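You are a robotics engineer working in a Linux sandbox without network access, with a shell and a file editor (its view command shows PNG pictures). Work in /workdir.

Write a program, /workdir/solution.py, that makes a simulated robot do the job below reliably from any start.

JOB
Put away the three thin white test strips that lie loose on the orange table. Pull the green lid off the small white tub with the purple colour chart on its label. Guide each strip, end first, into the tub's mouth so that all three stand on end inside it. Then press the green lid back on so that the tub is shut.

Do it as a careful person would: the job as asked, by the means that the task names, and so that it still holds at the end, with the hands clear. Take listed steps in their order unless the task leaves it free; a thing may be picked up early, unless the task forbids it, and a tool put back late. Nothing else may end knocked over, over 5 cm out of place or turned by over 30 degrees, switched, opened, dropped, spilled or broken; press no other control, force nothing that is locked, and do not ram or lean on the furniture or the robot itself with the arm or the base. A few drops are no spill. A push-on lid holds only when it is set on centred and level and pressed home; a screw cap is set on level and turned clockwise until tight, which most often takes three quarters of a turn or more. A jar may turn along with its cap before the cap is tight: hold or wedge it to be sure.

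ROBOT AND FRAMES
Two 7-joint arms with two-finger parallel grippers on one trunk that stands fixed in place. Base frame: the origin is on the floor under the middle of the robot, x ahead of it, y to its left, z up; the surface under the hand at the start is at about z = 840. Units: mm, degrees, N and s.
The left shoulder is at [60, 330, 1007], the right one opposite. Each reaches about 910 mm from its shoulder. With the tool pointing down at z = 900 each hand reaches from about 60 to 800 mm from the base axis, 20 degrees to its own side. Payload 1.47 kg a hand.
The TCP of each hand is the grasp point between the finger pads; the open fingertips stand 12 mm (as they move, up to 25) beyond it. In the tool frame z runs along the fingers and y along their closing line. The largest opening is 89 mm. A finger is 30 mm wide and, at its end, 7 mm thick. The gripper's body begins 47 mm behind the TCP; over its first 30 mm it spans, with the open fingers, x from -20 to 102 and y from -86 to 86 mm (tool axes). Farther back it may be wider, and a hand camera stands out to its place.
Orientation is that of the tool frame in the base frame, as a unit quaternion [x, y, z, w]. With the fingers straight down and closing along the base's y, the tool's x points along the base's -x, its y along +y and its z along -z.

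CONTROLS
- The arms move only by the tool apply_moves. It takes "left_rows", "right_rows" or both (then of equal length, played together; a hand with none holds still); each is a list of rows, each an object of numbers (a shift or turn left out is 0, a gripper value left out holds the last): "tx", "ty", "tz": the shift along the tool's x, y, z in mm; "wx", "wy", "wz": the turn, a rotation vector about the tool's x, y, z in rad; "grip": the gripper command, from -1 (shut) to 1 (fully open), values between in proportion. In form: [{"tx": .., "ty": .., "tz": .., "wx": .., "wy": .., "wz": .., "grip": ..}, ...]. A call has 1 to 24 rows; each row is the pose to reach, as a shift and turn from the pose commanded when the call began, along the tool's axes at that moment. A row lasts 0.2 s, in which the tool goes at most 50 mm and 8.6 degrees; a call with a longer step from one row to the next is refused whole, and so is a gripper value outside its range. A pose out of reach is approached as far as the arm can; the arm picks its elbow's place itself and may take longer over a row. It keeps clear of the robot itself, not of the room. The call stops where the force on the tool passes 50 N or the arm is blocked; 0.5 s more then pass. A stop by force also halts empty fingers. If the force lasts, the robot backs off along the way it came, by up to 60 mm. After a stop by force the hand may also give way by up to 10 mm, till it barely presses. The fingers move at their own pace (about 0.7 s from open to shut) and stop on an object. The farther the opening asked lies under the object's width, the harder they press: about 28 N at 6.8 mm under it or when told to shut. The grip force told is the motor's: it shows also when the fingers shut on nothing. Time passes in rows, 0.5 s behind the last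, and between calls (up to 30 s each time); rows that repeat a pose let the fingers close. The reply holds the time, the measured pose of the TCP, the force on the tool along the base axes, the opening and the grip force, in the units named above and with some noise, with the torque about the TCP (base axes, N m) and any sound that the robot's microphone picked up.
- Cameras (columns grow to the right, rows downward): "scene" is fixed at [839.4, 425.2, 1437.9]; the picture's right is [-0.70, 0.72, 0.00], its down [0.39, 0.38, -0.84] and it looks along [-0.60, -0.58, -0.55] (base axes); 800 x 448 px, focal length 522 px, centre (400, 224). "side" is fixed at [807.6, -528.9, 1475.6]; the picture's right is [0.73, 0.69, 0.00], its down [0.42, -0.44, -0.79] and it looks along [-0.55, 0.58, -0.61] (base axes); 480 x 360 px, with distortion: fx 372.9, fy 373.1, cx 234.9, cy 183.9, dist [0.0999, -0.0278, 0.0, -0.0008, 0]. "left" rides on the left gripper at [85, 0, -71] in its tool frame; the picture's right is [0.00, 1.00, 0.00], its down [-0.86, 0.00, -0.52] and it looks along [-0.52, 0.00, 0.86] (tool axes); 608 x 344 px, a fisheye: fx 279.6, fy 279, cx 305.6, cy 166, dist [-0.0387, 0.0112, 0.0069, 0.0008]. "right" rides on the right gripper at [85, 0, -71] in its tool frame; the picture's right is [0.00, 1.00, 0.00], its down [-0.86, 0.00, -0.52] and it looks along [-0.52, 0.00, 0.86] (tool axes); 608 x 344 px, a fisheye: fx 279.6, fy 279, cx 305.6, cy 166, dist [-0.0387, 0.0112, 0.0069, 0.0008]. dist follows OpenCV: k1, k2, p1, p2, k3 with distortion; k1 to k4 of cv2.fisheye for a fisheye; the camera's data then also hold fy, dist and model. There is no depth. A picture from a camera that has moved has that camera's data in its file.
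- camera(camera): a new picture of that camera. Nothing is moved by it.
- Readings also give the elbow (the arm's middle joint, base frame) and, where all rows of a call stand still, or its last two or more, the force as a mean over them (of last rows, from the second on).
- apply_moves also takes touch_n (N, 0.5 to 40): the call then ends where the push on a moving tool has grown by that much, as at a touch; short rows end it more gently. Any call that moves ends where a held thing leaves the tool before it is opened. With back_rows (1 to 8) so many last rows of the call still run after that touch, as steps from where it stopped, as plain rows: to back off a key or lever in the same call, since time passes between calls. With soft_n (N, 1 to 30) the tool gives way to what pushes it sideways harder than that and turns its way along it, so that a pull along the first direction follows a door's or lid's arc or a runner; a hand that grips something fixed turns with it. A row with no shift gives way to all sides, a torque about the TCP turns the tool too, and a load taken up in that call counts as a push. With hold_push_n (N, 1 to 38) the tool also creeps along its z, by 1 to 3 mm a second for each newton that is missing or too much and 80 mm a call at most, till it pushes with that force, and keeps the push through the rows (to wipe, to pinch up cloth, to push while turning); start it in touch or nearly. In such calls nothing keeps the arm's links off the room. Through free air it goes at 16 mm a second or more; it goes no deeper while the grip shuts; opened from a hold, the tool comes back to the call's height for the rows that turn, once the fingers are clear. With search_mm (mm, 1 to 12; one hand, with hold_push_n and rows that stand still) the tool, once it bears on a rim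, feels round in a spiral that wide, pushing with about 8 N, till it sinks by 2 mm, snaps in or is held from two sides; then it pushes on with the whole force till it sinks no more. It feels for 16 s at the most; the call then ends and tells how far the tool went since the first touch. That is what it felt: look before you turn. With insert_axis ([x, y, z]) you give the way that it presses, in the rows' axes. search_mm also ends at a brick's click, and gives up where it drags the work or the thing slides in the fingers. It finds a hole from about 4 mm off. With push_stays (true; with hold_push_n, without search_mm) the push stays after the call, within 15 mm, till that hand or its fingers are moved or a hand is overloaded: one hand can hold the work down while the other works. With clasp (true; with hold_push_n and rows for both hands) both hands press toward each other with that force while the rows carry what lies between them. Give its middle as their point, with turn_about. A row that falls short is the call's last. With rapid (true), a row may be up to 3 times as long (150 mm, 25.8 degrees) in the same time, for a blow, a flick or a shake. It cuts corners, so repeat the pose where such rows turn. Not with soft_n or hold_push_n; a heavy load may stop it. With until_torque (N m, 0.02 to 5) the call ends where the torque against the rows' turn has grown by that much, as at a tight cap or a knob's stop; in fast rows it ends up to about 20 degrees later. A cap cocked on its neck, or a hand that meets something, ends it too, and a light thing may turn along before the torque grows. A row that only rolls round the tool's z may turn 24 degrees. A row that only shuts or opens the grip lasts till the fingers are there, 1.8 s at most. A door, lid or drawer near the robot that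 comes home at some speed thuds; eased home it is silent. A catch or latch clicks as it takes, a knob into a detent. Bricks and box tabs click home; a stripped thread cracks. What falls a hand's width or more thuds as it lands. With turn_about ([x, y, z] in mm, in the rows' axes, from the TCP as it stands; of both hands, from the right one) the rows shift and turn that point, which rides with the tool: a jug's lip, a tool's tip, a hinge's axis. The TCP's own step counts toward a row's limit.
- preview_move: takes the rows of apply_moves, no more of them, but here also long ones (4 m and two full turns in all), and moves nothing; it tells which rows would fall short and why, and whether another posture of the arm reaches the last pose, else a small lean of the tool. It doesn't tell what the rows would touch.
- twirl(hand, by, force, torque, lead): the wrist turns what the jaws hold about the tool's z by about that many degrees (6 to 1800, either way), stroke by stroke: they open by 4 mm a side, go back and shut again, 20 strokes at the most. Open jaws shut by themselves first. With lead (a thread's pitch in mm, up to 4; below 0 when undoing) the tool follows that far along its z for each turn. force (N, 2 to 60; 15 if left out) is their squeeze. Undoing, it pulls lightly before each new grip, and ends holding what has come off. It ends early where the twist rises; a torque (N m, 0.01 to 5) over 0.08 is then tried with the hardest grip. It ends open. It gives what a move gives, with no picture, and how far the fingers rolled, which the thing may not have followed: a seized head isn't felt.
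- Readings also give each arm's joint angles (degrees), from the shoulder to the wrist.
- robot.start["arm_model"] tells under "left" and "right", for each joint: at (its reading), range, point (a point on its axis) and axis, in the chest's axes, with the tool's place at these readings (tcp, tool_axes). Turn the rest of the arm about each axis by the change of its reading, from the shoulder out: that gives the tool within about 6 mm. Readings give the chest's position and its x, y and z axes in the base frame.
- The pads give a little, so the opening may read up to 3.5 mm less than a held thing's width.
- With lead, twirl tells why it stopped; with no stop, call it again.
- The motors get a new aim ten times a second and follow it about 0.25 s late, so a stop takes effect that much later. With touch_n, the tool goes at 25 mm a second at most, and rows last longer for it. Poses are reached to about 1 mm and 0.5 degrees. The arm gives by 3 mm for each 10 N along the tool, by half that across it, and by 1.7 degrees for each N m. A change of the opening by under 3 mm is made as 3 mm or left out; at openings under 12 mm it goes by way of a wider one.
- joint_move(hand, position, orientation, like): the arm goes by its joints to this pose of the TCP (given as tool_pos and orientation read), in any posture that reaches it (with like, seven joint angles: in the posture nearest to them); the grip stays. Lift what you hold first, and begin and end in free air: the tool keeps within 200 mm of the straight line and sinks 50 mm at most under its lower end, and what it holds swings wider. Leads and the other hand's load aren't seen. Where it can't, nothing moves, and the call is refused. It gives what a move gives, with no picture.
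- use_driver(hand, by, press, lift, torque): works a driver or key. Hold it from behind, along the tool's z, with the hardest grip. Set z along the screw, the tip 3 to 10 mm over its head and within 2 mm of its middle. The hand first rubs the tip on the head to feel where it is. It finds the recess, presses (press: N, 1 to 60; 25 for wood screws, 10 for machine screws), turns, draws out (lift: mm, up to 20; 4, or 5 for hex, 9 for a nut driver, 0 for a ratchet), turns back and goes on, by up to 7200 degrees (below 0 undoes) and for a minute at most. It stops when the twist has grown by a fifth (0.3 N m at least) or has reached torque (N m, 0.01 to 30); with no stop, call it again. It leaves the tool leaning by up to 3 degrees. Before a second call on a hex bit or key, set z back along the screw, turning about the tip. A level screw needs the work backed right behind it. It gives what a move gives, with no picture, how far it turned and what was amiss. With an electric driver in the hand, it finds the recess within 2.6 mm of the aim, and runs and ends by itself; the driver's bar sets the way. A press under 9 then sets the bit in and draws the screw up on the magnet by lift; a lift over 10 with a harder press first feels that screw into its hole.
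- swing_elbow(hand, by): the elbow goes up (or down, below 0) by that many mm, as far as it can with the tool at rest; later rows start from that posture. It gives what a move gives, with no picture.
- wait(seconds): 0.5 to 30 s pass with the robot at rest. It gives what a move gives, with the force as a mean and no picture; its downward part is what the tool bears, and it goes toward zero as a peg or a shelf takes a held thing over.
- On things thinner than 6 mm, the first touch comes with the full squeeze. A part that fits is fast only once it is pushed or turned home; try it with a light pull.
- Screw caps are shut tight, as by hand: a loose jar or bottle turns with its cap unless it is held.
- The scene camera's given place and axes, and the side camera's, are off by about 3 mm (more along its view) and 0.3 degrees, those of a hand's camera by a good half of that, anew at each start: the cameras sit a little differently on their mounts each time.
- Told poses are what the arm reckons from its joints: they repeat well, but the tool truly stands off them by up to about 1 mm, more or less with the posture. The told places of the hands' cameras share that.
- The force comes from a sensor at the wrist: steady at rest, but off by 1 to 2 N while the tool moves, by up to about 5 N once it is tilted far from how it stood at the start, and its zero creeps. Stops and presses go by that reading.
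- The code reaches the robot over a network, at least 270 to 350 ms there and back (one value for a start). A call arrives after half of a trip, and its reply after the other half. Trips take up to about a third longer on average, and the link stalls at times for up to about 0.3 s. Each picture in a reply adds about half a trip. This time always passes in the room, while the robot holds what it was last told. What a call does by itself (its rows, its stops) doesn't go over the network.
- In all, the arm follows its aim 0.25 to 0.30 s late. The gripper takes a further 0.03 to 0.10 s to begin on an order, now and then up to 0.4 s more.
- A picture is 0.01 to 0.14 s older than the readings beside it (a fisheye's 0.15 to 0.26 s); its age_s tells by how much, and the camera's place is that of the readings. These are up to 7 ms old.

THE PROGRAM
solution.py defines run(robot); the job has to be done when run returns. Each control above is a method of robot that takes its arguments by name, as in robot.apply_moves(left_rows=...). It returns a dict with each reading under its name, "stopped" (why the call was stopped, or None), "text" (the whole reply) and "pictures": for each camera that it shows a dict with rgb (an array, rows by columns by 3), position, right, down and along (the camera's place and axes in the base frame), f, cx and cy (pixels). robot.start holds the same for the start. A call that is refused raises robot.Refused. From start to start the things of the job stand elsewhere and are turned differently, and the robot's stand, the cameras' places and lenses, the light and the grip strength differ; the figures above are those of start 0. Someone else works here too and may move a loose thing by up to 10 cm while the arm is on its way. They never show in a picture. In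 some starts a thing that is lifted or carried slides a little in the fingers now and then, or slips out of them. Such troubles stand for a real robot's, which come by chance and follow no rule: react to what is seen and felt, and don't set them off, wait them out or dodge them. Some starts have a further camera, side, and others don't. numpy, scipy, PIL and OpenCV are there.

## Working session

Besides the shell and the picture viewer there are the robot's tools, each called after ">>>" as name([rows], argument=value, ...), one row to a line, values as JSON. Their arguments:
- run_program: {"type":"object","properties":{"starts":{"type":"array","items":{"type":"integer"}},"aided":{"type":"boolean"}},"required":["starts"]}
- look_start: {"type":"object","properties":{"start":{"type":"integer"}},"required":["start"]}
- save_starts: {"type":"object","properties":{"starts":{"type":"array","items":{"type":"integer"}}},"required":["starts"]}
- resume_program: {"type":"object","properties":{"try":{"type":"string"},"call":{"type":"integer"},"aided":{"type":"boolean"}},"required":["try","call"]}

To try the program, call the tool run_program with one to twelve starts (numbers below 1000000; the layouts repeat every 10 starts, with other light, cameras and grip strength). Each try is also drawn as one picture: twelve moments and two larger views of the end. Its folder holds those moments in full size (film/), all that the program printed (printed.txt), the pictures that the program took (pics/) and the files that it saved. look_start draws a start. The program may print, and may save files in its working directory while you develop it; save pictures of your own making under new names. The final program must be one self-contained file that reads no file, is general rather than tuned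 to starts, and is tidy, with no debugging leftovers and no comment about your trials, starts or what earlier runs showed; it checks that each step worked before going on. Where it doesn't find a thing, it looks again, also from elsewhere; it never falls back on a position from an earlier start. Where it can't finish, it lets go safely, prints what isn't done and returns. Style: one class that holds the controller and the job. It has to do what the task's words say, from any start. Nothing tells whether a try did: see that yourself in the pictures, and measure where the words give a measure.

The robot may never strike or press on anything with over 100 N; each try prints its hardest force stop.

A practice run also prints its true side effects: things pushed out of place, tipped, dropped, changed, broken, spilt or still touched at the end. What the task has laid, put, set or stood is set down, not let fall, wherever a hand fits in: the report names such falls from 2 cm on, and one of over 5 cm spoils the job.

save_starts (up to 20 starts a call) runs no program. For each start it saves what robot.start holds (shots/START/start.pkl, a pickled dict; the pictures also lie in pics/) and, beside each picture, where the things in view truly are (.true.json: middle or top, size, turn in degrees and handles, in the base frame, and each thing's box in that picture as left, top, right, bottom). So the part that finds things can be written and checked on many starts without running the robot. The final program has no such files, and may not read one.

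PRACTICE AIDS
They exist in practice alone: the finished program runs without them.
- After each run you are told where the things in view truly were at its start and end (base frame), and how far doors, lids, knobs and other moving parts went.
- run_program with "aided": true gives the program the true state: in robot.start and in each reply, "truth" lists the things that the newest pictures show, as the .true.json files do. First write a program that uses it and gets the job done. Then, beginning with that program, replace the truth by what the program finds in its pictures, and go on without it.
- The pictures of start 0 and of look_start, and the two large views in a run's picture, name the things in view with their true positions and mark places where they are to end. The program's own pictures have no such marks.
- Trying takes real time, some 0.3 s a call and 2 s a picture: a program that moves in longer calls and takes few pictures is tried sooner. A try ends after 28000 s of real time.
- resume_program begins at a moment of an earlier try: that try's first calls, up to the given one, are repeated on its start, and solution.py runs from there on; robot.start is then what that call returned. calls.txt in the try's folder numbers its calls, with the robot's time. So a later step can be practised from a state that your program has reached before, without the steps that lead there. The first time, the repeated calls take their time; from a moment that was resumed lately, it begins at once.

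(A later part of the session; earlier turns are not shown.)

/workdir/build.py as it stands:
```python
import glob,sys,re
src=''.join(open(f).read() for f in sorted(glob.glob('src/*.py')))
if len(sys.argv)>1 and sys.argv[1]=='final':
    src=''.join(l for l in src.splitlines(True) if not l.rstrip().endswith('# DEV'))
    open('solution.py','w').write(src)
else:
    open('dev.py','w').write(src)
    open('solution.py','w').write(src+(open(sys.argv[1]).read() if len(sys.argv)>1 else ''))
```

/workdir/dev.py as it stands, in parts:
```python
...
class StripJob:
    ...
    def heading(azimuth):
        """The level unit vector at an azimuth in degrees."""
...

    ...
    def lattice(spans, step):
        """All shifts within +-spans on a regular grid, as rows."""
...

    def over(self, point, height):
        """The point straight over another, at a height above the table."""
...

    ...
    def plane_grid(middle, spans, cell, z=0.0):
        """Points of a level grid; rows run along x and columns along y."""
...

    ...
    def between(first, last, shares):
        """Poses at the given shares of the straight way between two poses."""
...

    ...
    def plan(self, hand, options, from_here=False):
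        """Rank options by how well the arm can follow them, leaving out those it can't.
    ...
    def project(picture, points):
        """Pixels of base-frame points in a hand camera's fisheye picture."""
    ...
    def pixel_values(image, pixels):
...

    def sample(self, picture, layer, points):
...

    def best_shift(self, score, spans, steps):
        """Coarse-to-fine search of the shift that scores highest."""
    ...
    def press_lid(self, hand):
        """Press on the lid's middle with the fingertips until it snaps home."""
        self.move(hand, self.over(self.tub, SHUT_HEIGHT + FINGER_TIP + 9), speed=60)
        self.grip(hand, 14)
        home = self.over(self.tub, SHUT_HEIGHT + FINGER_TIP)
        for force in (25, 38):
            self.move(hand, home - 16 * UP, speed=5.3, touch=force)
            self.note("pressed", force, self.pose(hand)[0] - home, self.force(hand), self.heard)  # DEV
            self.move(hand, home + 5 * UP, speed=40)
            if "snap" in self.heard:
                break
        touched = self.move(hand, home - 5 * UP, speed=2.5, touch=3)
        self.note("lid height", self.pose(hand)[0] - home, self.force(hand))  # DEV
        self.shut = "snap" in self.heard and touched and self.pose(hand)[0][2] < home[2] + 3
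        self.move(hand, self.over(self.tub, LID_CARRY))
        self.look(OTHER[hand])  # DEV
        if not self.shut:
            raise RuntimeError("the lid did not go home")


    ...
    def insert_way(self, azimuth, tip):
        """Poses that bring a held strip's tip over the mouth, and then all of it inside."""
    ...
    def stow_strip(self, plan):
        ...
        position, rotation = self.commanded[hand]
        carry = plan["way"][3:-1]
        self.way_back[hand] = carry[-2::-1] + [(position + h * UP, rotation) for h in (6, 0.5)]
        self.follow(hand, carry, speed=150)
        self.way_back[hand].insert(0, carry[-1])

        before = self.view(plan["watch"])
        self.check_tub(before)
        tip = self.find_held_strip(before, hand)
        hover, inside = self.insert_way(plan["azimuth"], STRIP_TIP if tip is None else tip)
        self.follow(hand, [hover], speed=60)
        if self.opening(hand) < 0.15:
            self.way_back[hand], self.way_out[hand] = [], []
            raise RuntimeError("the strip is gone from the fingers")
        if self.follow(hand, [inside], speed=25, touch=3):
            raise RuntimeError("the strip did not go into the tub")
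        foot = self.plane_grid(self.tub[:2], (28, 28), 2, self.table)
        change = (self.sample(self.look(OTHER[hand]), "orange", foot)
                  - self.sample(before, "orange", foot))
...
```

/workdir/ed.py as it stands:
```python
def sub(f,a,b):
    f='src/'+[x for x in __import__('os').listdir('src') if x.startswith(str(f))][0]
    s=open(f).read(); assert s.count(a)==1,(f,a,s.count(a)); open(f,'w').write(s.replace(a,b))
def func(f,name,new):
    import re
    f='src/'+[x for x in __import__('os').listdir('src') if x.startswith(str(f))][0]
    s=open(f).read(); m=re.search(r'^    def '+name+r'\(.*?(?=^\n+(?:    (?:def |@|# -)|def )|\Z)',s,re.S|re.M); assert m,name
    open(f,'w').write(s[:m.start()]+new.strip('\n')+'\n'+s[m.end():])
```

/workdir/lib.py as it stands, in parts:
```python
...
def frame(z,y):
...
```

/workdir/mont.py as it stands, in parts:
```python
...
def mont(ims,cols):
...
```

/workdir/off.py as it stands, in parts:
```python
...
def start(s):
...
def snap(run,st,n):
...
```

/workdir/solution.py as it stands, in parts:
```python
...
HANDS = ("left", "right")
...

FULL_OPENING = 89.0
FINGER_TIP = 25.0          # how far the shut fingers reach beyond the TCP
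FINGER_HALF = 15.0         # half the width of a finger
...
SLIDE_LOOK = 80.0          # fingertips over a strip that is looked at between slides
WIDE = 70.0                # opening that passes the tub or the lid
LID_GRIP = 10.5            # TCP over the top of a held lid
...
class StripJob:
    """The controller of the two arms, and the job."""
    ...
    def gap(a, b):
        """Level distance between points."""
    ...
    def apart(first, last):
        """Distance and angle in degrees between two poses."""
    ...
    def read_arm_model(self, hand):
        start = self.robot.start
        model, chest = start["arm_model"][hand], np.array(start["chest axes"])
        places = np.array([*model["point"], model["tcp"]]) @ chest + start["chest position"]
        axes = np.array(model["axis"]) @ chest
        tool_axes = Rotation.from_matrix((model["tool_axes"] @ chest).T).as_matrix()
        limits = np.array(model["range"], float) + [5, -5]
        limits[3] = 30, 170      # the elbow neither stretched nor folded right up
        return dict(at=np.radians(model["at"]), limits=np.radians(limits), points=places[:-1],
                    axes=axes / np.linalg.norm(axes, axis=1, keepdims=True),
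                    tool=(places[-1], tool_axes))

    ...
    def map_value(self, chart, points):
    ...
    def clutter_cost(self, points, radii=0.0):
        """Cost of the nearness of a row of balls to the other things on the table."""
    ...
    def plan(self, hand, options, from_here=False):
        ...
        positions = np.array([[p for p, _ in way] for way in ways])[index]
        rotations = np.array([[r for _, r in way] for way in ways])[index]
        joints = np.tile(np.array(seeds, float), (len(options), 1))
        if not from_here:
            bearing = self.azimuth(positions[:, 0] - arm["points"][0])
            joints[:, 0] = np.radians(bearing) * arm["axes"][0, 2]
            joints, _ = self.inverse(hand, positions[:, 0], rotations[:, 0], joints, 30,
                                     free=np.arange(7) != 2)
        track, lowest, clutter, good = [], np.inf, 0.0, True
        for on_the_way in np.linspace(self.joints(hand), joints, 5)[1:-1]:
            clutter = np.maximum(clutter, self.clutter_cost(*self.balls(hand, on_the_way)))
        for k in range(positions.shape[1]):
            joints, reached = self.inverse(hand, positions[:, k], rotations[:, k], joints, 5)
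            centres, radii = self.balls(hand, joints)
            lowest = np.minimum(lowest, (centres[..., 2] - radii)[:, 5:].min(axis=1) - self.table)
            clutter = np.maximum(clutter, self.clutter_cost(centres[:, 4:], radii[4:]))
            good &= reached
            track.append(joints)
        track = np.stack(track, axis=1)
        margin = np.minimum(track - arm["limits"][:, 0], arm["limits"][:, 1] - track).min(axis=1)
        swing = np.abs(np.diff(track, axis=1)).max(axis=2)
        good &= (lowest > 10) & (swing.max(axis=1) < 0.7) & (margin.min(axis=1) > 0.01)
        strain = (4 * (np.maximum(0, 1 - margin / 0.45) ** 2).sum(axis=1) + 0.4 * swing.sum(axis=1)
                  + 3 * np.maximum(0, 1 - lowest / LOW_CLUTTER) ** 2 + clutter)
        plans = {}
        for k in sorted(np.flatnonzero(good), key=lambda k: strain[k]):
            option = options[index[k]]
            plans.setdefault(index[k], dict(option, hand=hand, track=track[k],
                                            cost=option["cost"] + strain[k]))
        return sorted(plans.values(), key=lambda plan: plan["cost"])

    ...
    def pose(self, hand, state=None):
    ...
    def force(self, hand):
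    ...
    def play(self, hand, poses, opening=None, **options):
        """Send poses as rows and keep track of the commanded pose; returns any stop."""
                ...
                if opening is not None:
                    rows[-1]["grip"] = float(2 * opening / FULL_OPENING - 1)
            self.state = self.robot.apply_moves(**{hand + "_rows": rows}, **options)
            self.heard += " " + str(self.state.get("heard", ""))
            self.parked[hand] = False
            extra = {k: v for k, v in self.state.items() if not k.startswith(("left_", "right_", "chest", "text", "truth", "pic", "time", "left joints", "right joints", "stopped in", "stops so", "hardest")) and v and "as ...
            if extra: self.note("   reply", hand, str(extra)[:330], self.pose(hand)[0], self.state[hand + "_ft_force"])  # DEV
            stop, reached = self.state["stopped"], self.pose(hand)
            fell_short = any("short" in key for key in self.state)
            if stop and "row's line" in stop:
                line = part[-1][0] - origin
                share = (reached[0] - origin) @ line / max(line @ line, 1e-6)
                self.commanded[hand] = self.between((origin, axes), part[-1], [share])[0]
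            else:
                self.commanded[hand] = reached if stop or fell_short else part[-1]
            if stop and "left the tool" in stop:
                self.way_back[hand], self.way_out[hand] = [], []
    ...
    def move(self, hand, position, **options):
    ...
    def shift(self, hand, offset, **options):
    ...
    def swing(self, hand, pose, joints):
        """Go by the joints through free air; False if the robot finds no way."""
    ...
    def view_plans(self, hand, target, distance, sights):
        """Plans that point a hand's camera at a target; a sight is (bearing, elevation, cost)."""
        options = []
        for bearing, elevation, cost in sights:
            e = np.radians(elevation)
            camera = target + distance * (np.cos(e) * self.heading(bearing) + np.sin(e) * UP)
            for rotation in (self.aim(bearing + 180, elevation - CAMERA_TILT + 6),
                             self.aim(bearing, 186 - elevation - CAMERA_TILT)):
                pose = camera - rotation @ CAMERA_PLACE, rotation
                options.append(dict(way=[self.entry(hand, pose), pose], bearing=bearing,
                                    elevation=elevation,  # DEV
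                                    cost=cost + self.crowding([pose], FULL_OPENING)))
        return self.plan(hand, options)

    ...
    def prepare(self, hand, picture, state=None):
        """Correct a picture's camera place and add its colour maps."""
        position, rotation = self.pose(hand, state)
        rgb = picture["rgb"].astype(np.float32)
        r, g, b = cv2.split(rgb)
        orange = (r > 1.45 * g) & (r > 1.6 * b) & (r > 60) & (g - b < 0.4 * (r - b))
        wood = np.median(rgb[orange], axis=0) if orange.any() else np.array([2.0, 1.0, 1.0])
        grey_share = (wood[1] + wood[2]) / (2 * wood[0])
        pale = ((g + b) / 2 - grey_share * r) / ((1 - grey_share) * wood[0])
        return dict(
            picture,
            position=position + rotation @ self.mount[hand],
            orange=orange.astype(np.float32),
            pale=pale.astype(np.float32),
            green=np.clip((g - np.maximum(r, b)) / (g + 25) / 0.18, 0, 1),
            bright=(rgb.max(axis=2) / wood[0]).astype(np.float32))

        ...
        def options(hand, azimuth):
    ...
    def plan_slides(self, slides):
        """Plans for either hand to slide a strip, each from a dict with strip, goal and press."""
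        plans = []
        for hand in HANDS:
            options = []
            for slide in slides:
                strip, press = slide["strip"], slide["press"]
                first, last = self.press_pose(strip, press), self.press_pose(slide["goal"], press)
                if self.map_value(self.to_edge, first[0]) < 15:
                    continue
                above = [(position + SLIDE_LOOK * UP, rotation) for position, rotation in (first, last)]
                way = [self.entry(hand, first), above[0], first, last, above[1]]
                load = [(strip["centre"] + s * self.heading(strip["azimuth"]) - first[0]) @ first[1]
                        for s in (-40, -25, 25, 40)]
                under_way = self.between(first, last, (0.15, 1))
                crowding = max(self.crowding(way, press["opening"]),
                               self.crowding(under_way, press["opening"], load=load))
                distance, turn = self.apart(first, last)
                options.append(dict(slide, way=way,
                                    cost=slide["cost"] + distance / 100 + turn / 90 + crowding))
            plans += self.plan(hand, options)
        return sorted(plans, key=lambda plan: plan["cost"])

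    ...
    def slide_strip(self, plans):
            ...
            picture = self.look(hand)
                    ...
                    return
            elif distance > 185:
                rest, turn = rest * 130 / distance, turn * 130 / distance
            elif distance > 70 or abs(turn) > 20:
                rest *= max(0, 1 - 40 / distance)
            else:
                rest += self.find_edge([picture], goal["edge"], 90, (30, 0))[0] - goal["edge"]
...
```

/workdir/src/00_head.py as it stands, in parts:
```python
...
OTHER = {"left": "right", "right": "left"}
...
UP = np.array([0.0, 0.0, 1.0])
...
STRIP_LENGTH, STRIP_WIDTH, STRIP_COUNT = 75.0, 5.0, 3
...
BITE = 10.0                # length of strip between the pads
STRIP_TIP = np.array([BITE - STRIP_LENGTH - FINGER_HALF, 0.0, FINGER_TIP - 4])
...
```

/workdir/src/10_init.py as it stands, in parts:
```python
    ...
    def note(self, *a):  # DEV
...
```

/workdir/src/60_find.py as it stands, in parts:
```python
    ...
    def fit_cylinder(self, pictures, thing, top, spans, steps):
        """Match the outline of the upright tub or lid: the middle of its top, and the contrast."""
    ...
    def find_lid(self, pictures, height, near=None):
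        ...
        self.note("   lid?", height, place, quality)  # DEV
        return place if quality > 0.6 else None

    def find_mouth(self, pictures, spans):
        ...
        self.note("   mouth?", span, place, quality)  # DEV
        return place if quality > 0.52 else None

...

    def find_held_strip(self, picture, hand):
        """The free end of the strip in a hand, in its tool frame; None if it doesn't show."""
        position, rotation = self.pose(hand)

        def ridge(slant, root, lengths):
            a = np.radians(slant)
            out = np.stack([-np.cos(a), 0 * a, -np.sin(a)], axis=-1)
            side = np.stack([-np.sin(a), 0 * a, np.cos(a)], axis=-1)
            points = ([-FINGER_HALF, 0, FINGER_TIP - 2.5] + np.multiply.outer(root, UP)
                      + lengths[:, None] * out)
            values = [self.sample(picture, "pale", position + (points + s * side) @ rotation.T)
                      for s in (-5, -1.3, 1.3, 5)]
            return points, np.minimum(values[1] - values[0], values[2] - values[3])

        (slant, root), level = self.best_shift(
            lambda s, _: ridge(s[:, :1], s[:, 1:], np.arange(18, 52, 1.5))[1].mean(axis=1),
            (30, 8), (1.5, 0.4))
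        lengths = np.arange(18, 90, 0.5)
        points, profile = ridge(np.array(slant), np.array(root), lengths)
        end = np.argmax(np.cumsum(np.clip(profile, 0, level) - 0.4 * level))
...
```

View /workdir/view/a.png

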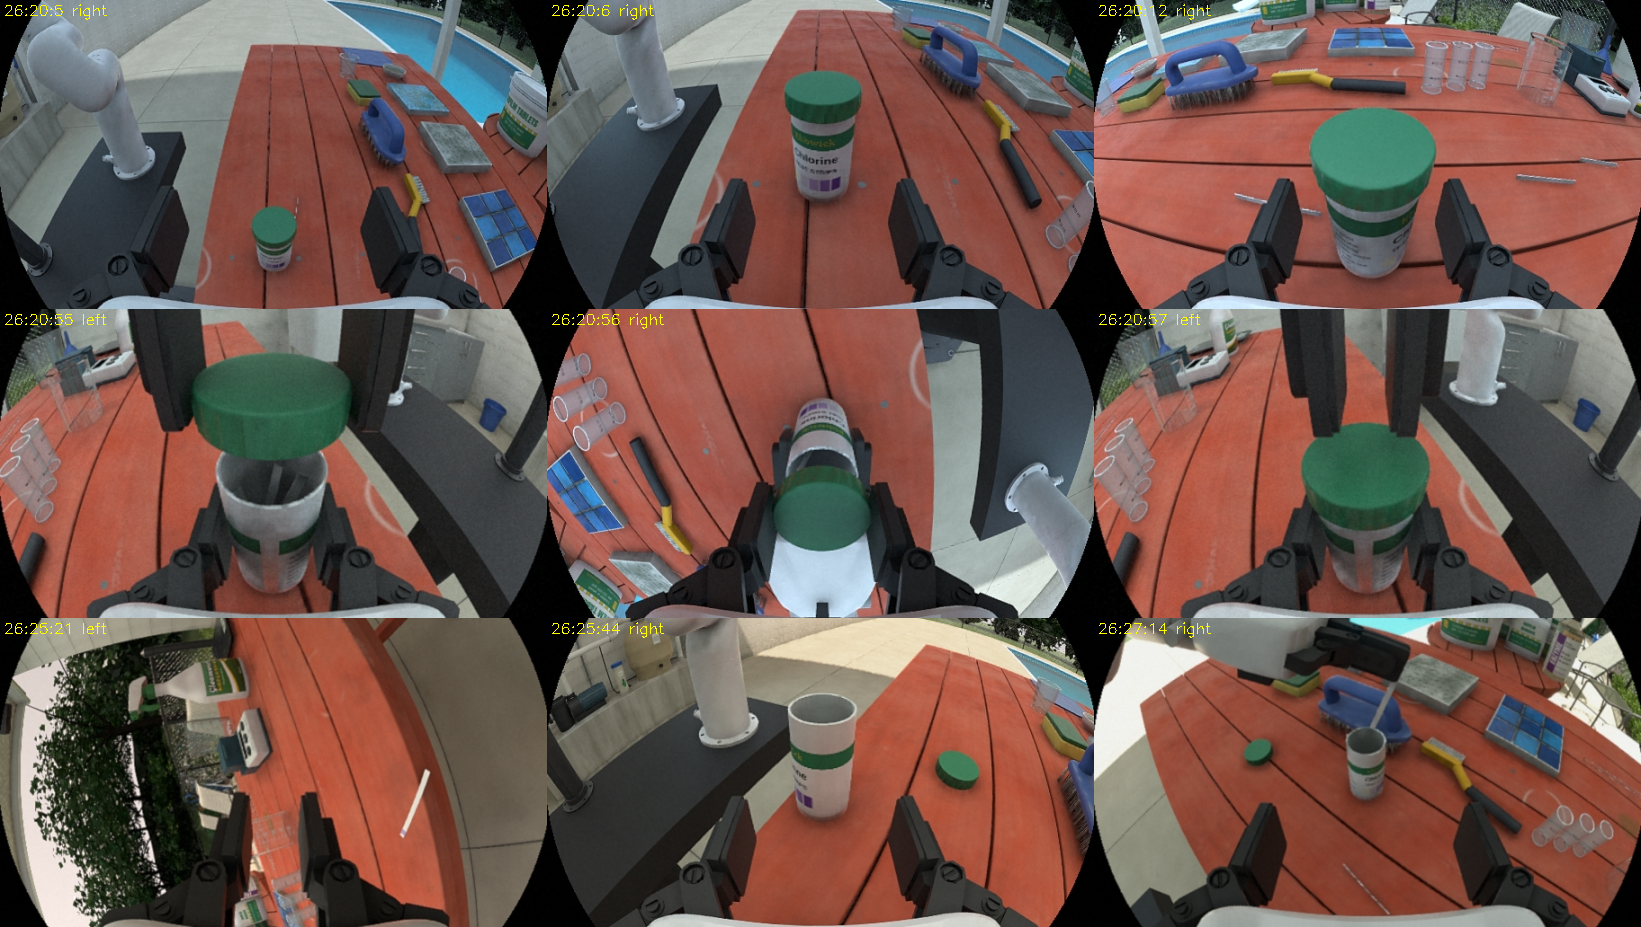

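```bash
cd /workdir && cat runs/0[12]*/log.txt | grep -o "reply [a-z]* {'[^']*': .\{0,60\}" | sed -e 's/[0-9.-]\+/N/g; s/left/H/g; s/right/H/g' | cut -c1-120| grep -v heard | sort | uniq -c | sort -rn | head -12; grep -rh "short" runs/0*/printed.txt runs/0*/log.txt 2>/dev/null | cut -c1-260 | head -5
cat > t12.py <<'E'
from off import *
import re
for f in sorted(glob.glob('runs/02[4-6]*/log.txt')):
    run,st=map(int,re.findall(r'\d+',f)); out=[]
    for n in (0,1,5,6,7,8):
        j,p=snap(run,st,n)
        T=[o for o in j.truth if o['name'].endswith('lid')]
        if not T: continue
        c=np.array(T[0]['centre'])+7*UP
        px=j.project(p,c+np.c_[j.lattice((8,8),4),np.zeros(25)]).round().astype(int)
        if px.min()<0 or px[:,0].max()>607 or px[:,1].max()>343: continue
        r,g,b=np.median(p['rgb'][px[:,1],px[:,0]],0); w=np.median(p['rgb'][p['orange']>0],0)
        out.append([b/g,r/g,w[2]/w[1],b/g*w[1]/w[2]])
    out=np.array(out); print(run,st,out.min(0),out.max(0))
j,p=snap(25,18,35); j2,p2=snap(25,18,36)
G=j.plane_grid((50,0),(250,500),1,1000)
ims=[np.dstack([j.pixel_values(q['rgb'][:,:,c],j.project(q,G)) for c in (2,1,0)]).copy() for q in (p,p2)]
for im in ims:
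    for x in (0,50,100,150): cv2.line(im,(0,x+200),(1000,x+200),(0,255,255),1); cv2.putText(im,str(x),(3,x+198),0,.4,(0,255,255),1)
cv2.imwrite('view/a.png',np.vstack([i[100:450] for i in ims])); print(j.arms['left']['points'])
E
python3 t12.py
```

```text
     43 reply H {'hardest press of base, trunk or arm so far': 'N N', 'stops so far': 'N, the hardest at N N'} [N N
     20 reply H {'hardest press of base, trunk or arm so far': 'N N', 'stops so far': 'N, the hardest at N N'} [ N  N
     18 reply H {'stops so far': 'N, the hardest at N N'} [N  N N] [N, N, N
     15 reply H {'stopped': 'stopped in row N (H hand): the held thing H the tool
     12 reply H {'stopped': 'stopped in row N (H hand): it sank and bears again, or i
     10 reply H {'hardest press of base, trunk or arm so far': 'N N', 'stops so far': 'N, the hardest at N N'} [ N N
      7 reply H {'stopped': 'stopped in row N (H hand): the held thing H the tool;
      6 reply H {'hardest press of base, trunk or arm so far': 'N N', 'stops so far': 'N, the hardest at N N'} [N  N
      5 reply H {'hardest press of base, trunk or arm so far': 'N N', 'stops so far': 'N, the hardest at N N'} [ N   
      4 reply H {'stops so far': 'N, the hardest at N N'} [N N N] [N, N, N
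      2 reply H {'stopped': 'stopped in row N (H hand): the force on the tool passed
      2 reply H {'hardest press of base, trunk or arm so far': 'N N', 'stops so far': 'N, the hardest at N N'} [ N   N
{'stopped': None, 'text': 'right hand would fall short: row 2 (row 2: joint 7 at its end (1 is at the shoulder); short by 781.0 mm and 0.0 degrees; no clear posture reaches the last pose from here)', 'right hand would fall short': 'row 2 (row 2: joint 7 at its
200    reply left {'left hand out of reach, approached as far as the arm can': 'row 4 (row 4: the arm would meet the other arm; short by 23.0 mm and 0.0 degrees)'} [ 276.  -206.7  995.8] [-0.2, -0.4, -0.4]
24 1 [0.76 0.48 0.8  0.94] [0.82 0.58 0.82 1.  ]
24 2 [0.71 0.53 0.74 0.96] [0.74 0.59 0.75 0.98]
24 4 [0.72 0.46 0.77 0.94] [0.79 0.6  0.82 0.97]
24 5 [0.72 0.49 0.77 0.93] [0.85 0.6  0.84 1.02]
24 6 [0.69 0.5  0.7  0.94] [0.72 0.65 0.73 1.03]
24 7 [0.71 0.53 0.74 0.94] [0.83 0.7  0.79 1.05]
24 8 [0.71 0.51 0.74 0.96] [0.76 0.63 0.78 0.98]
24 9 [0.67 0.47 0.71 0.93] [0.73 0.6  0.74 1.02]
25 10 [0.73 0.45 0.76 0.94] [0.8  0.54 0.8  0.99]
25 11 [0.7  0.48 0.73 0.93] [0.77 0.67 0.75 1.05]
25 12 [0.75 0.53 0.79 0.95] [0.86 0.71 0.81 1.06]
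25 13 [0.7  0.53 0.73 0.95] [0.73 0.6  0.75 0.98]
25 14 [0.7  0.49 0.73 0.96] [0.77 0.61 0.77 1.02]
25 15 [0.73 0.47 0.77 0.94] [0.83 0.63 0.81 1.03]
25 16 [0.74 0.48 0.78 0.94] [0.8  0.58 0.85 0.97]
25 17 [0.74 0.48 0.77 0.95] [0.78 0.58 0.79 0.99]
25 18 [0.74 0.5  0.77 0.96] [0.79 0.6  0.79 0.99]
25 19 [0.72 0.48 0.76 0.94] [0.77 0.56 0.8  0.97]
26 18 [0.75 0.51 0.77 0.95] [0.78 0.59 0.79 0.99]
26 20 [0.76 0.47 0.81 0.93] [0.85 0.5  0.88 0.97]
26 21 [0.75 0.49 0.78 0.94] [0.78 0.54 0.8  0.99]
26 22 [0.68 0.52 0.71 0.96] [0.81 0.72 0.73 1.1 ]
26 23 [0.68 0.5  0.7  0.95] [0.71 0.55 0.75 0.98]
26 24 [0.68 0.51 0.71 0.94] [0.72 0.68 0.73 1.  ]
26 25 [0.7  0.52 0.71 0.96] [0.73 0.61 0.74 1.01]
26 26 [0.73 0.48 0.77 0.95] [0.79 0.57 0.8  1.  ]
26 27 [0.7  0.46 0.74 0.91] [0.8  0.65 0.76 1.06]
26 28 [0.68 0.46 0.71 0.94] [0.75 0.78 0.77 0.99]
26 29 [0.75 0.47 0.78 0.96] [0.78 0.54 0.81 0.97]
26 38 [0.69 0.53 0.7  0.96] [0.74 0.69 0.74 1.04]
[[  60.17  329.89 1006.9 ]
 [  60.17  329.89 1006.9 ]
 [  16.59  431.4  1278.3 ]
 [  54.68  399.99 1296.1 ]
 [ 307.24  194.74 1428.  ]
 [ 307.24  194.74 1428.  ]
 [ 364.13  144.63 1330.8 ]]
```

View /workdir/view/a.png

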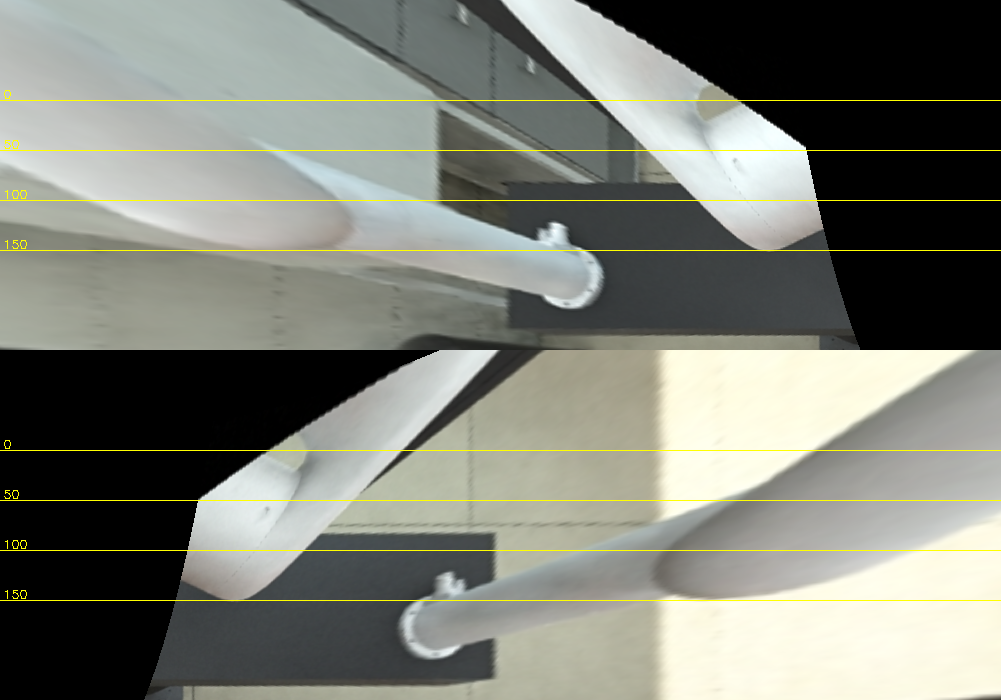

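```bash
cd /workdir && cat > e.py <<'E'
from ed import *
sub('40','''fell_short = any("short" in key for key in self.state)''','''fell_short = "out of reach" in self.state["text"] or "short by" in self.state["text"]''')
sub('50','''        return dict(
            picture,''','''        blue = 0.72 * b * wood[1] / wood[2]        # the table's hue tells the colour cast
        return dict(
            picture,''')
sub('50','np.maximum(r, b)) / (g + 25)','np.maximum(r, blue)) / (g + 25)')
sub('50','''            bright=(rgb''','''            white=(rgb.min(axis=2) / wood[0]).astype(np.float32),
            bright=(rgb''')
sub('30','''        track, lowest, clutter, good = [], np.inf, 0.0, True
''','''        shoulders = np.array([self.arms[h]["points"][0] for h in HANDS])[:, None, None]
        track, lowest, nearest, clutter, good = [], np.inf, np.inf, 0.0, True
''')
sub('30','''            clutter = np.maximum(clutter, self.clutter_cost(centres[:, 4:], radii[4:]))
''','''            nearest = np.minimum(nearest, (self.gap(centres, shoulders) - radii)[..., :7].min(axis=(0, 2)))
            clutter = np.maximum(clutter, self.clutter_cost(centres[:, 4:], radii[4:]))
''')
sub('30','''        good &= (lowest > 10) & (swing.max(axis=1) < 0.7) & (margin.min(axis=1) > 0.01)
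''','''        good &= ((lowest > 10) & (nearest > SHOULDER_RADIUS) & (swing.max(axis=1) < 0.7)
                 & (margin.min(axis=1) > 0.01))
''')
sub('30','''** 2 + clutter)
''','''** 2 + clutter
                  + 2 * np.maximum(0, 1 - (nearest - SHOULDER_RADIUS) / 60) ** 2)
''')
sub('00','''FULL_OPENING = 89.0
''','''SHOULDER_RADIUS = 110.0    # room that the hands leave round the shoulders' columns
FULL_OPENING = 89.0
''')
sub('80','''                if self.map_value(self.to_edge, first[0]) < 15:
                    continue
''','''                distance, turn = self.apart(first, last)
                if self.map_value(self.to_edge, first[0]) < 15 or turn > 3 + SLIDE_TURN * distance:
                    continue
''')
sub('80','''                distance, turn = self.apart(first, last)
                options.append''','''                options.append''')
sub('80','''            elif distance > 185:
''','''            elif abs(turn) > 6 + 1.5 * SLIDE_TURN * distance:
                break
            elif distance > 185:
''')
sub('80','''            elif distance > 70 or abs(turn) > 20:
                rest *= max(0, 1 - 40 / distance)
''','''            elif distance > 70:
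                rest *= 1 - 40 / distance
''')
sub('00','''WIDE = 70''','''SLIDE_TURN = 0.4           # degrees that a strip follows a turn, for each mm that it is slid
WIDE = 70''')
E
python3 e.py; grep -n "pressed\|searched" runs/026_start20/log.txt | head -3 | cut -c1-60; awk '$0 ~ /(49[89]|50[0-9])\./' runs/026_start20/calls.txt | cut -c1-150 | head; python3 build.py; cat >> solution.py <<'E'

def run(robot):
    import pickle
    robot.start.setdefault("arm_model", None)
    j = StripJob.__new__(StripJob)
    j.robot, j.state, j.heard, j.parked = robot, robot.start, "", {}
    j.commanded = {h: j.pose(h) for h in HANDS}
    p0 = j.pose("right")[0]
    for d in (9, 4, 4, 4, 4, 3, 3, 3):
        j.shift("right", -d * UP, speed=8)
        j.play("right", [j.commanded["right"]] * 3)
        print((j.commanded["right"][0] - p0).round(1), (j.pose("right")[0] - p0).round(1), j.force("right"), j.force("left"), j.heard.strip())
        if j.force("right")[2] > 38: break
    j.move("right", p0)
E
```

```text
220:499 searched [  0.5   -0.05 -10.35] [-0.1 -0.4  1.6]
221:509 pressed 25 [ 1.35  1.95 -0.1 ] [-4.7 -5.2 24. ]     
222:515 pressed 38 [ 1.35  1.65 -0.1 ] [-4.9 -5.4 24.4]     
220 498.9 s apply_moves
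221 500.4 s apply_moves
222 501.8 s apply_moves
223 503.4 s apply_moves
224 509.1 s apply_moves
```

>>> resume_program(try="026_start20", call=223, aided=true)

```text
start 20: the program ran to its end; ended at 528 s after 17 calls; force stops 0; side effects: strip tub is still touched; picture: runs/027_start20/film.png
truly, at the start (base frame, mm): chlorine strip tub middle [432.0, 51.0, 884.0], turned -18.0 degrees; chlorine test strip middle [464.0, 123.0, 842.0], turned -10.0 degrees; chlorine test strip middle [484.0, -117.0, 842.0], turned 170.0 degrees; chlorine test strip middle [504.0, -227.0, 842.0], turned -10.0 degrees; chlorine strip tub lid middle [432.0, 51.0, 924.0], turned -18.0 degrees; lab beaker middle [660.0, -210.0, 887.0], turned -90.0 degrees; sample cell middle [650.0, -30.0, 872.0], turned -90.0 degrees; sample cell middle [662.0, -68.0, 872.0], turned -90.0 degrees; sample cell middle [674.0, -106.0, 872.0], turned -90.0 degrees; scrubbing brush middle [650.0, 283.0, 882.0], turned -86.0 degrees
truly, at the end (base frame, mm): chlorine strip tub middle [432.0, 51.0, 884.0], turned -18.0 degrees; chlorine test strip middle [436.0, 47.0, 878.0], turned -63.0 degrees; chlorine test strip middle [438.0, 51.0, 881.0], turned 20.0 degrees; chlorine test strip middle [432.0, 49.0, 879.0], turned -16.0 degrees; chlorine strip tub lid middle [433.0, 51.0, 924.0], turned -18.0 degrees; grout brush middle [664.0, 98.0, 848.0], turned -90.0 degrees; sample cell middle [650.0, -30.0, 872.0], turned -90.0 degrees; sample cell middle [662.0, -68.0, 872.0], turned -90.0 degrees; sample cell middle [674.0, -106.0, 872.0], turned -90.0 degrees; scrubbing brush middle [650.0, 283.0, 882.0], turned -86.0 degrees; lab beaker middle [660.0, -210.0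, 887.0], turned -90.0 degrees; tile sample middle [850.0, 50.0, 849.0], turned -88.0 degrees
truly, parts that move: biofilm spray trigger turns from 0 (shut) to 20 (open) degrees: -0 at the start, -0 to -0 on the way, -0 at the end; power key slides from 0 (shut) to 2 (open) mm: -0 at the start, -0 to -0 on the way, -0 at the end; zero key slides from 0 (shut) to 2 (open) mm: -0 at the start, -0 to -0 on the way, -0 at the end; read key slides from 0 (shut) to 2 (open) mm: -0 at the start, -0 to -0 on the way, -0 at the end; meter hood turns from 0 (shut) to 105 (open) degrees: -0 at the start, -0 to -0 on the way, -0 at the end
[ 0.  0. -9.] [ 0.2  0.  -8. ] [ 0.3 -0.2  3.3] [-0.5  2.1  0. ] 
[  0.   0. -13.] [ 0.5  0.3 -8.2] [-1.3 -1.7  8.5] [0.8 3.  0. ] 
[  0.   0. -17.] [ 0.6  0.7 -8.5] [-2.2 -2.5 13.9] [ 1.3  3.4 -0.1] 
[  0.   0. -21.] [ 1.1  1.2 -8.8] [-3.6 -4.1 20. ] [ 1.9  4.1 -0.1] 
[  0.   0. -25.] [ 1.6  1.7 -9.3] [-4.6 -4.7 23.8] [ 2.6  4.8 -0.1] 
[  0.   0. -28.] [ 1.5  1.9 -9.7] [-5.6 -5.9 28.7] [ 3.1  5.2 -0.1] snap
[  0.   0. -31.] [ 2.1  2.4 -9.9] [-5.9 -6.4 32.7] [ 3.7  5.9 -0.2] snap
[  0.   0. -34.] [ 2.5  2.9 -9.9] [-6.2 -6.6 35.7] [ 4.2  6.5 -0.2] snap
```

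```bash
cd /workdir && cat > e.py <<'E'
from ed import *
sub('70','''        for force in (25, 38):
            self.move(hand, home - 16 * UP, speed=5.3, touch=force)
''','''        for force in (25, 39):
            deep = home - ARM_GIVE * force * UP, self.commanded[hand][1]
            self.play(hand, self.between(self.commanded[hand], deep, np.linspace(0, 1, 24)),
                      touch_n=force)
''')
sub('00','''FULL_OPENING = 89.0
''','''ARM_GIVE = 0.9             # the most that an arm gives for each N that it presses
FULL_OPENING = 89.0
''')
E
python3 e.py; python3 build.py; cat > t13.py <<'E'
from off import *
import re
from multiprocessing import Pool
def work(f):
    run,st=map(int,re.findall(r'\d+',f)); out=[]; L=open(f).read().split('\n'); tub=lid=None; purpose=''
    for i,l in enumerate(L):
        if ' begin ' in l: purpose=l.split()[2]
        if ' pic ' not in l: continue
        n=int(l.split()[2]); nx=L[i+1]
        if not (purpose in('hold','reach') or 'mouth? 20' in nx or purpose=='park' and n%5==0): continue
        j,p=snap(run,st,n); j.quiet=1
        for o in j.truth:
            if o['name'].endswith('lid'): lid=np.array(o['centre'])
            if o['name'].endswith('tub'): tub=np.array(o['centre'])
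        if purpose=='park' or 'lid?' in nx:
            if lid[2]>930: continue
            t=lid+7*UP; q=j.fit_cylinder([p],'lid',t,(8,8,0),(2,.5,.15))
            out.append((f'lid{"on" if lid[2]>900 else "off"}-{purpose}',q[1],j.gap(q[0],t),run,st,n))
        if 'mouth? 20' in nx:
            t=j.over(tub,88); q=j.fit_cylinder([p],'tub',t,(20,20,0),(2,.5,.15))
            out.append((f'mouth-{purpose}',q[1],j.gap(q[0],t),run,st,n))
            u=j.heading(n*77.); q=j.fit_cylinder([p],'tub',t+(45+n%5*12)*u,(20,20,0),(2,.5,.15))
            if j.gap(q[0],t+(45+n%5*12)*u)<15: out.append((f'FALSE-{purpose}',-q[1],0,run,st,n))
            if 'held?' in L[i+2]:
                for lay in ('pale','white'):
                    rec=[]; j.note=lambda *a: rec.append(a); e=j.find_held_strip(dict(p,pale=p[lay]),OTHER[j.hand])
                    pos,R=j.pose(OTHER[j.hand]); S=[np.array(o['centre']) for o in j.truth if o['name'].endswith('strip') and o['centre'][2]>940]
                    err=0
                    if S and e is not None:
                        a=np.radians(rec[0][1]); c=pos+R@(e+37.5*np.array([np.cos(a),0,np.sin(a)])); err=np.linalg.norm(c-S[0])
                    out.append(('held-'+lay,rec[0][3]*(e is not None),err,run,st,n))
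    return out
R=sum(Pool(8).map(work,sorted(glob.glob('runs/02[4-6]*/log.txt'))),[])
for k in sorted({r[0] for r in R}):
    A=sorted(r[1:] for r in R if r[0]==k); a=np.array(A)
    print(k,len(A),'q',np.percentile(a[:,0],[0,2,10,50]),'err',np.percentile(a[:,1],[50,90,100]),[x[2:] for x in A[:3]],A[np.argmax(a[:,1])][2:])
E
nproc; time OMP_NUM_THREADS=1 python3 t13.py
```

```text
2
FALSE-get 28 q [-0.53 -0.49 -0.36 -0.22] err [0. 0. 0.] [(26, 21, 20), (24, 9, 20), (25, 18, 15)] (26, 21, 20)
FALSE-hold 19 q [-0.67 -0.56 -0.35 -0.3 ] err [0. 0. 0.] [(26, 20, 50), (25, 14, 34), (24, 9, 32)] (26, 20, 50)
held-pale 89 q [0.   0.   0.27 0.7 ] err [ 1.7   8.88 15.17] [(24, 1, 32), (24, 9, 20), (25, 16, 22)] (25, 11, 14)
held-white 89 q [0.   0.   0.   0.43] err [ 1.56  5.48 12.77] [(24, 1, 32), (24, 1, 42), (25, 11, 14)] (25, 14, 14)
lidoff-park 75 q [0.18 0.26 0.34 0.76] err [ 2.92 10.78 15.68] [(26, 28, 15), (26, 22, 15), (24, 8, 35)] (26, 22, 15)
lidoff-reach 60 q [0.72 0.74 0.89 0.96] err [1.47 2.42 3.97] [(24, 2, 55), (24, 4, 34), (26, 25, 51)] (26, 25, 51)
lidon-hold 98 q [0.58 0.65 0.73 0.84] err [1.69 4.96 6.86] [(26, 20, 12), (24, 6, 7), (26, 28, 7)] (24, 6, 6)
lidon-park 37 q [0.4  0.45 0.71 0.78] err [ 3.3   6.12 11.01] [(24, 2, 60), (24, 1, 55), (25, 19, 0)] (24, 2, 60)
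lidon-reach 31 q [0.78 0.78 0.8  0.86] err [0.68 1.31 1.69] [(26, 29, 8), (26, 20, 19), (25, 17, 8)] (24, 1, 8)
mouth-get 89 q [0.69 0.72 0.87 0.96] err [1.2  2.5  4.05] [(26, 25, 27), (24, 1, 32), (26, 21, 20)] (26, 24, 20)
mouth-hold 92 q [0.51 0.57 0.68 0.83] err [1.52 2.94 5.09] [(26, 25, 44), (26, 25, 48), (26, 28, 35)] (26, 28, 35)
real	0m12.912s
user	0m24.072s
sys	0m0.733s
```

```bash
cd /workdir && cat > t14.py <<'E'
from off import *
ims=[]
for a in [(26,20,12),(24,6,6),(24,2,60),(26,28,15)]:
    j,p=snap(*a); T=[o for o in j.truth if o['name'].endswith('lid')]; c=j.project(p,np.array(T[0]['centre'] if T else j.lid,float)).astype(int); h=90 if a[2]<13 else 30
    for im in (p['rgb'][:,:,::-1],np.dstack([(p['green']*255).astype(np.uint8)]*3)):
        ims.append(cv2.resize(cv2.getRectSubPix(np.ascontiguousarray(im),(2*h,2*h),(float(c[0]),float(c[1]))),(300,300)))
for a in [(24,1,32),(24,9,20),(25,16,22),(25,11,14),(25,14,14),(24,1,42),(26,27,14)]:
    j,p=snap(*a); h=OTHER[j.hand]; pos,R=j.pose(h); e=j.find_held_strip(p,h); c=j.project(p,pos+R@[-45,0,22])
    im=cv2.resize(cv2.getRectSubPix(np.ascontiguousarray(p['rgb'][:,:,::-1]),(150,150),tuple(map(float,c))),(300,300),interpolation=cv2.INTER_CUBIC)
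    for q,col in ((e,(0,255,0)),(STRIP_TIP,(0,255,255))):
        if q is not None: cv2.circle(im,tuple(((j.project(p,pos+R@q)-c)*2+150).astype(int).tolist()),3,col,1)
    ims.append(im)
cv2.imwrite('view/a.png',mont(ims,5))
E
python3 t14.py
```

```text
   held? 1.7 9.1 0.1 42.5 [-57.48   0.    30.34]
   held? 0.5 1.2 0.17 63.0 [-78.     0.    23.15]
   held? 6.2 9.9 0.09 46.0 [-60.73   0.    27.43]
   held? 1.7 9.5 0.27 50.5 [-65.48   0.    30.5 ]
   held? -0.4 1.1 0.65 52.0 [-67.     0.    23.96]
   held? -1.9 -1.9 0.31 56.0 [-70.97   0.    22.46]
   held? -4.4 -4.8 0.05 62.0 [-76.82   0.    22.46]
```

View /workdir/view/a.png

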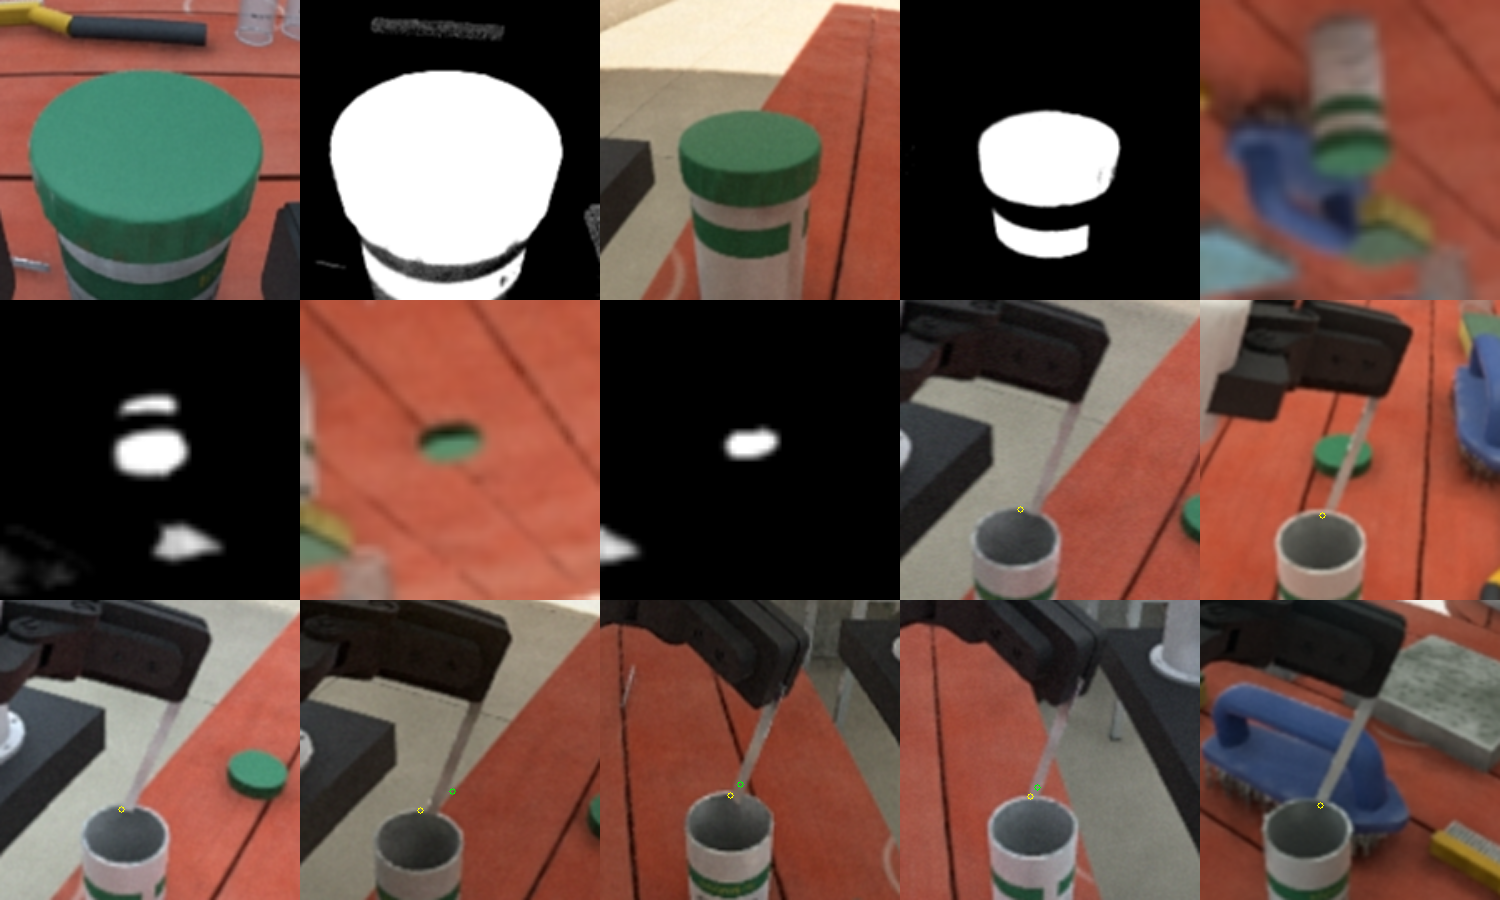

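```bash
cd /workdir && cat > e.py <<'E'
from ed import *
func('60','find_held_strip','''    def find_held_strip(self, picture, hand):
        """The free end of the strip in a hand, in its tool frame."""
        position, rotation = self.pose(hand)
        shares = np.linspace(0.25, 0.8, 24)

        def ridge(shifts, _):
            offsets = shifts[:, :1] + (shifts[:, 1:] - shifts[:, :1]) * shares
            line = STRIP_TIP + np.outer(1 - shares, [STRIP_LENGTH - BITE, 0, 0])
            points = line + (offsets + np.array([-5, -1.2, 1.2, 5])[:, None, None])[..., None] * UP
            white, bright = (self.sample(picture, layer, position + points @ rotation.T)
                             for layer in ("white", "bright"))
            steps = np.abs(np.diff(white, axis=0)) + np.abs(np.diff(bright, axis=0))
            grey = (white > 0.6 * bright)[1:3].all(axis=0)
            return (grey * (np.minimum(steps[0], steps[2]) - steps[1])).mean(axis=1)

        (root, end), level = self.best_shift(ridge, (6, 30), (1.5, 0.4))
        self.note("   held?", root, end, level)  # DEV
        return STRIP_TIP + (end if level > 0.1 else 0) * UP
''')
sub('80','''        tip = self.find_held_strip(before, hand)
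        hover, inside = self.insert_way(plan["azimuth"], STRIP_TIP if tip is None else tip)
''','''        hover, inside = self.insert_way(plan["azimuth"], self.find_held_strip(before, hand))
''')
sub('60','quality > 0.6 else','quality > 0.5 else')
sub('60','quality > 0.52 else','quality > 0.48 else')
E
python3 e.py; python3 build.py; python3 - <<'E'
s=open('t13.py').read()
a=s.index("                for lay in"); b=s.index("    return out")
s=s[:a]+'''                rec=[]; j.note=lambda *a: rec.append(a); e=j.find_held_strip(p,OTHER[j.hand]); _,root,end,lev=rec[0]
                pos,R=j.pose(OTHER[j.hand]); S=[np.array(o['centre']) for o in j.truth if o['name'].endswith('strip') and o['centre'][2]>940]
                t=R.T@(S[0]-pos) if S else None
                out.append(('held',lev,abs(t[2]-(21+root+(end-root)*27.5/65)) if S else 0,run,st,n)); out.append(('heldend',-abs(end),abs(t[1]) if S else 0,run,st,n)); out.append(('heldx',t[0] if S else -42,t[0] if S else -42,run,st,n))
'''+s[b:]
open('t13.py','w').write(s)
E
OMP_NUM_THREADS=1 python3 t13.py | grep held; cat runs/02[4-6]*/log.txt | grep -B1 "mouth?" | grep "lid? 91" | awk '{print $NF}' | sort -n | tail -5
```

```text
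held 89 q [0.07 0.16 0.37 0.48] err [0.47 1.14 2.74] [(26, 25, 27), (24, 1, 32), (26, 21, 20)] (26, 28, 18)
heldend 89 q [-11.6  -10.6   -5.38  -2.6 ] err [0.31 0.83 1.31] [(26, 18, 20), (25, 18, 21), (25, 19, 14)] (24, 1, 42)
heldx 89 q [-43.3  -43.04 -42.47 -41.17] err [-41.17 -39.56 -36.06] [(24, 2, 31), (25, 16, 28), (25, 12, 35)] (25, 15, 30)
0.39
0.39
0.39
0.4
0.41
```

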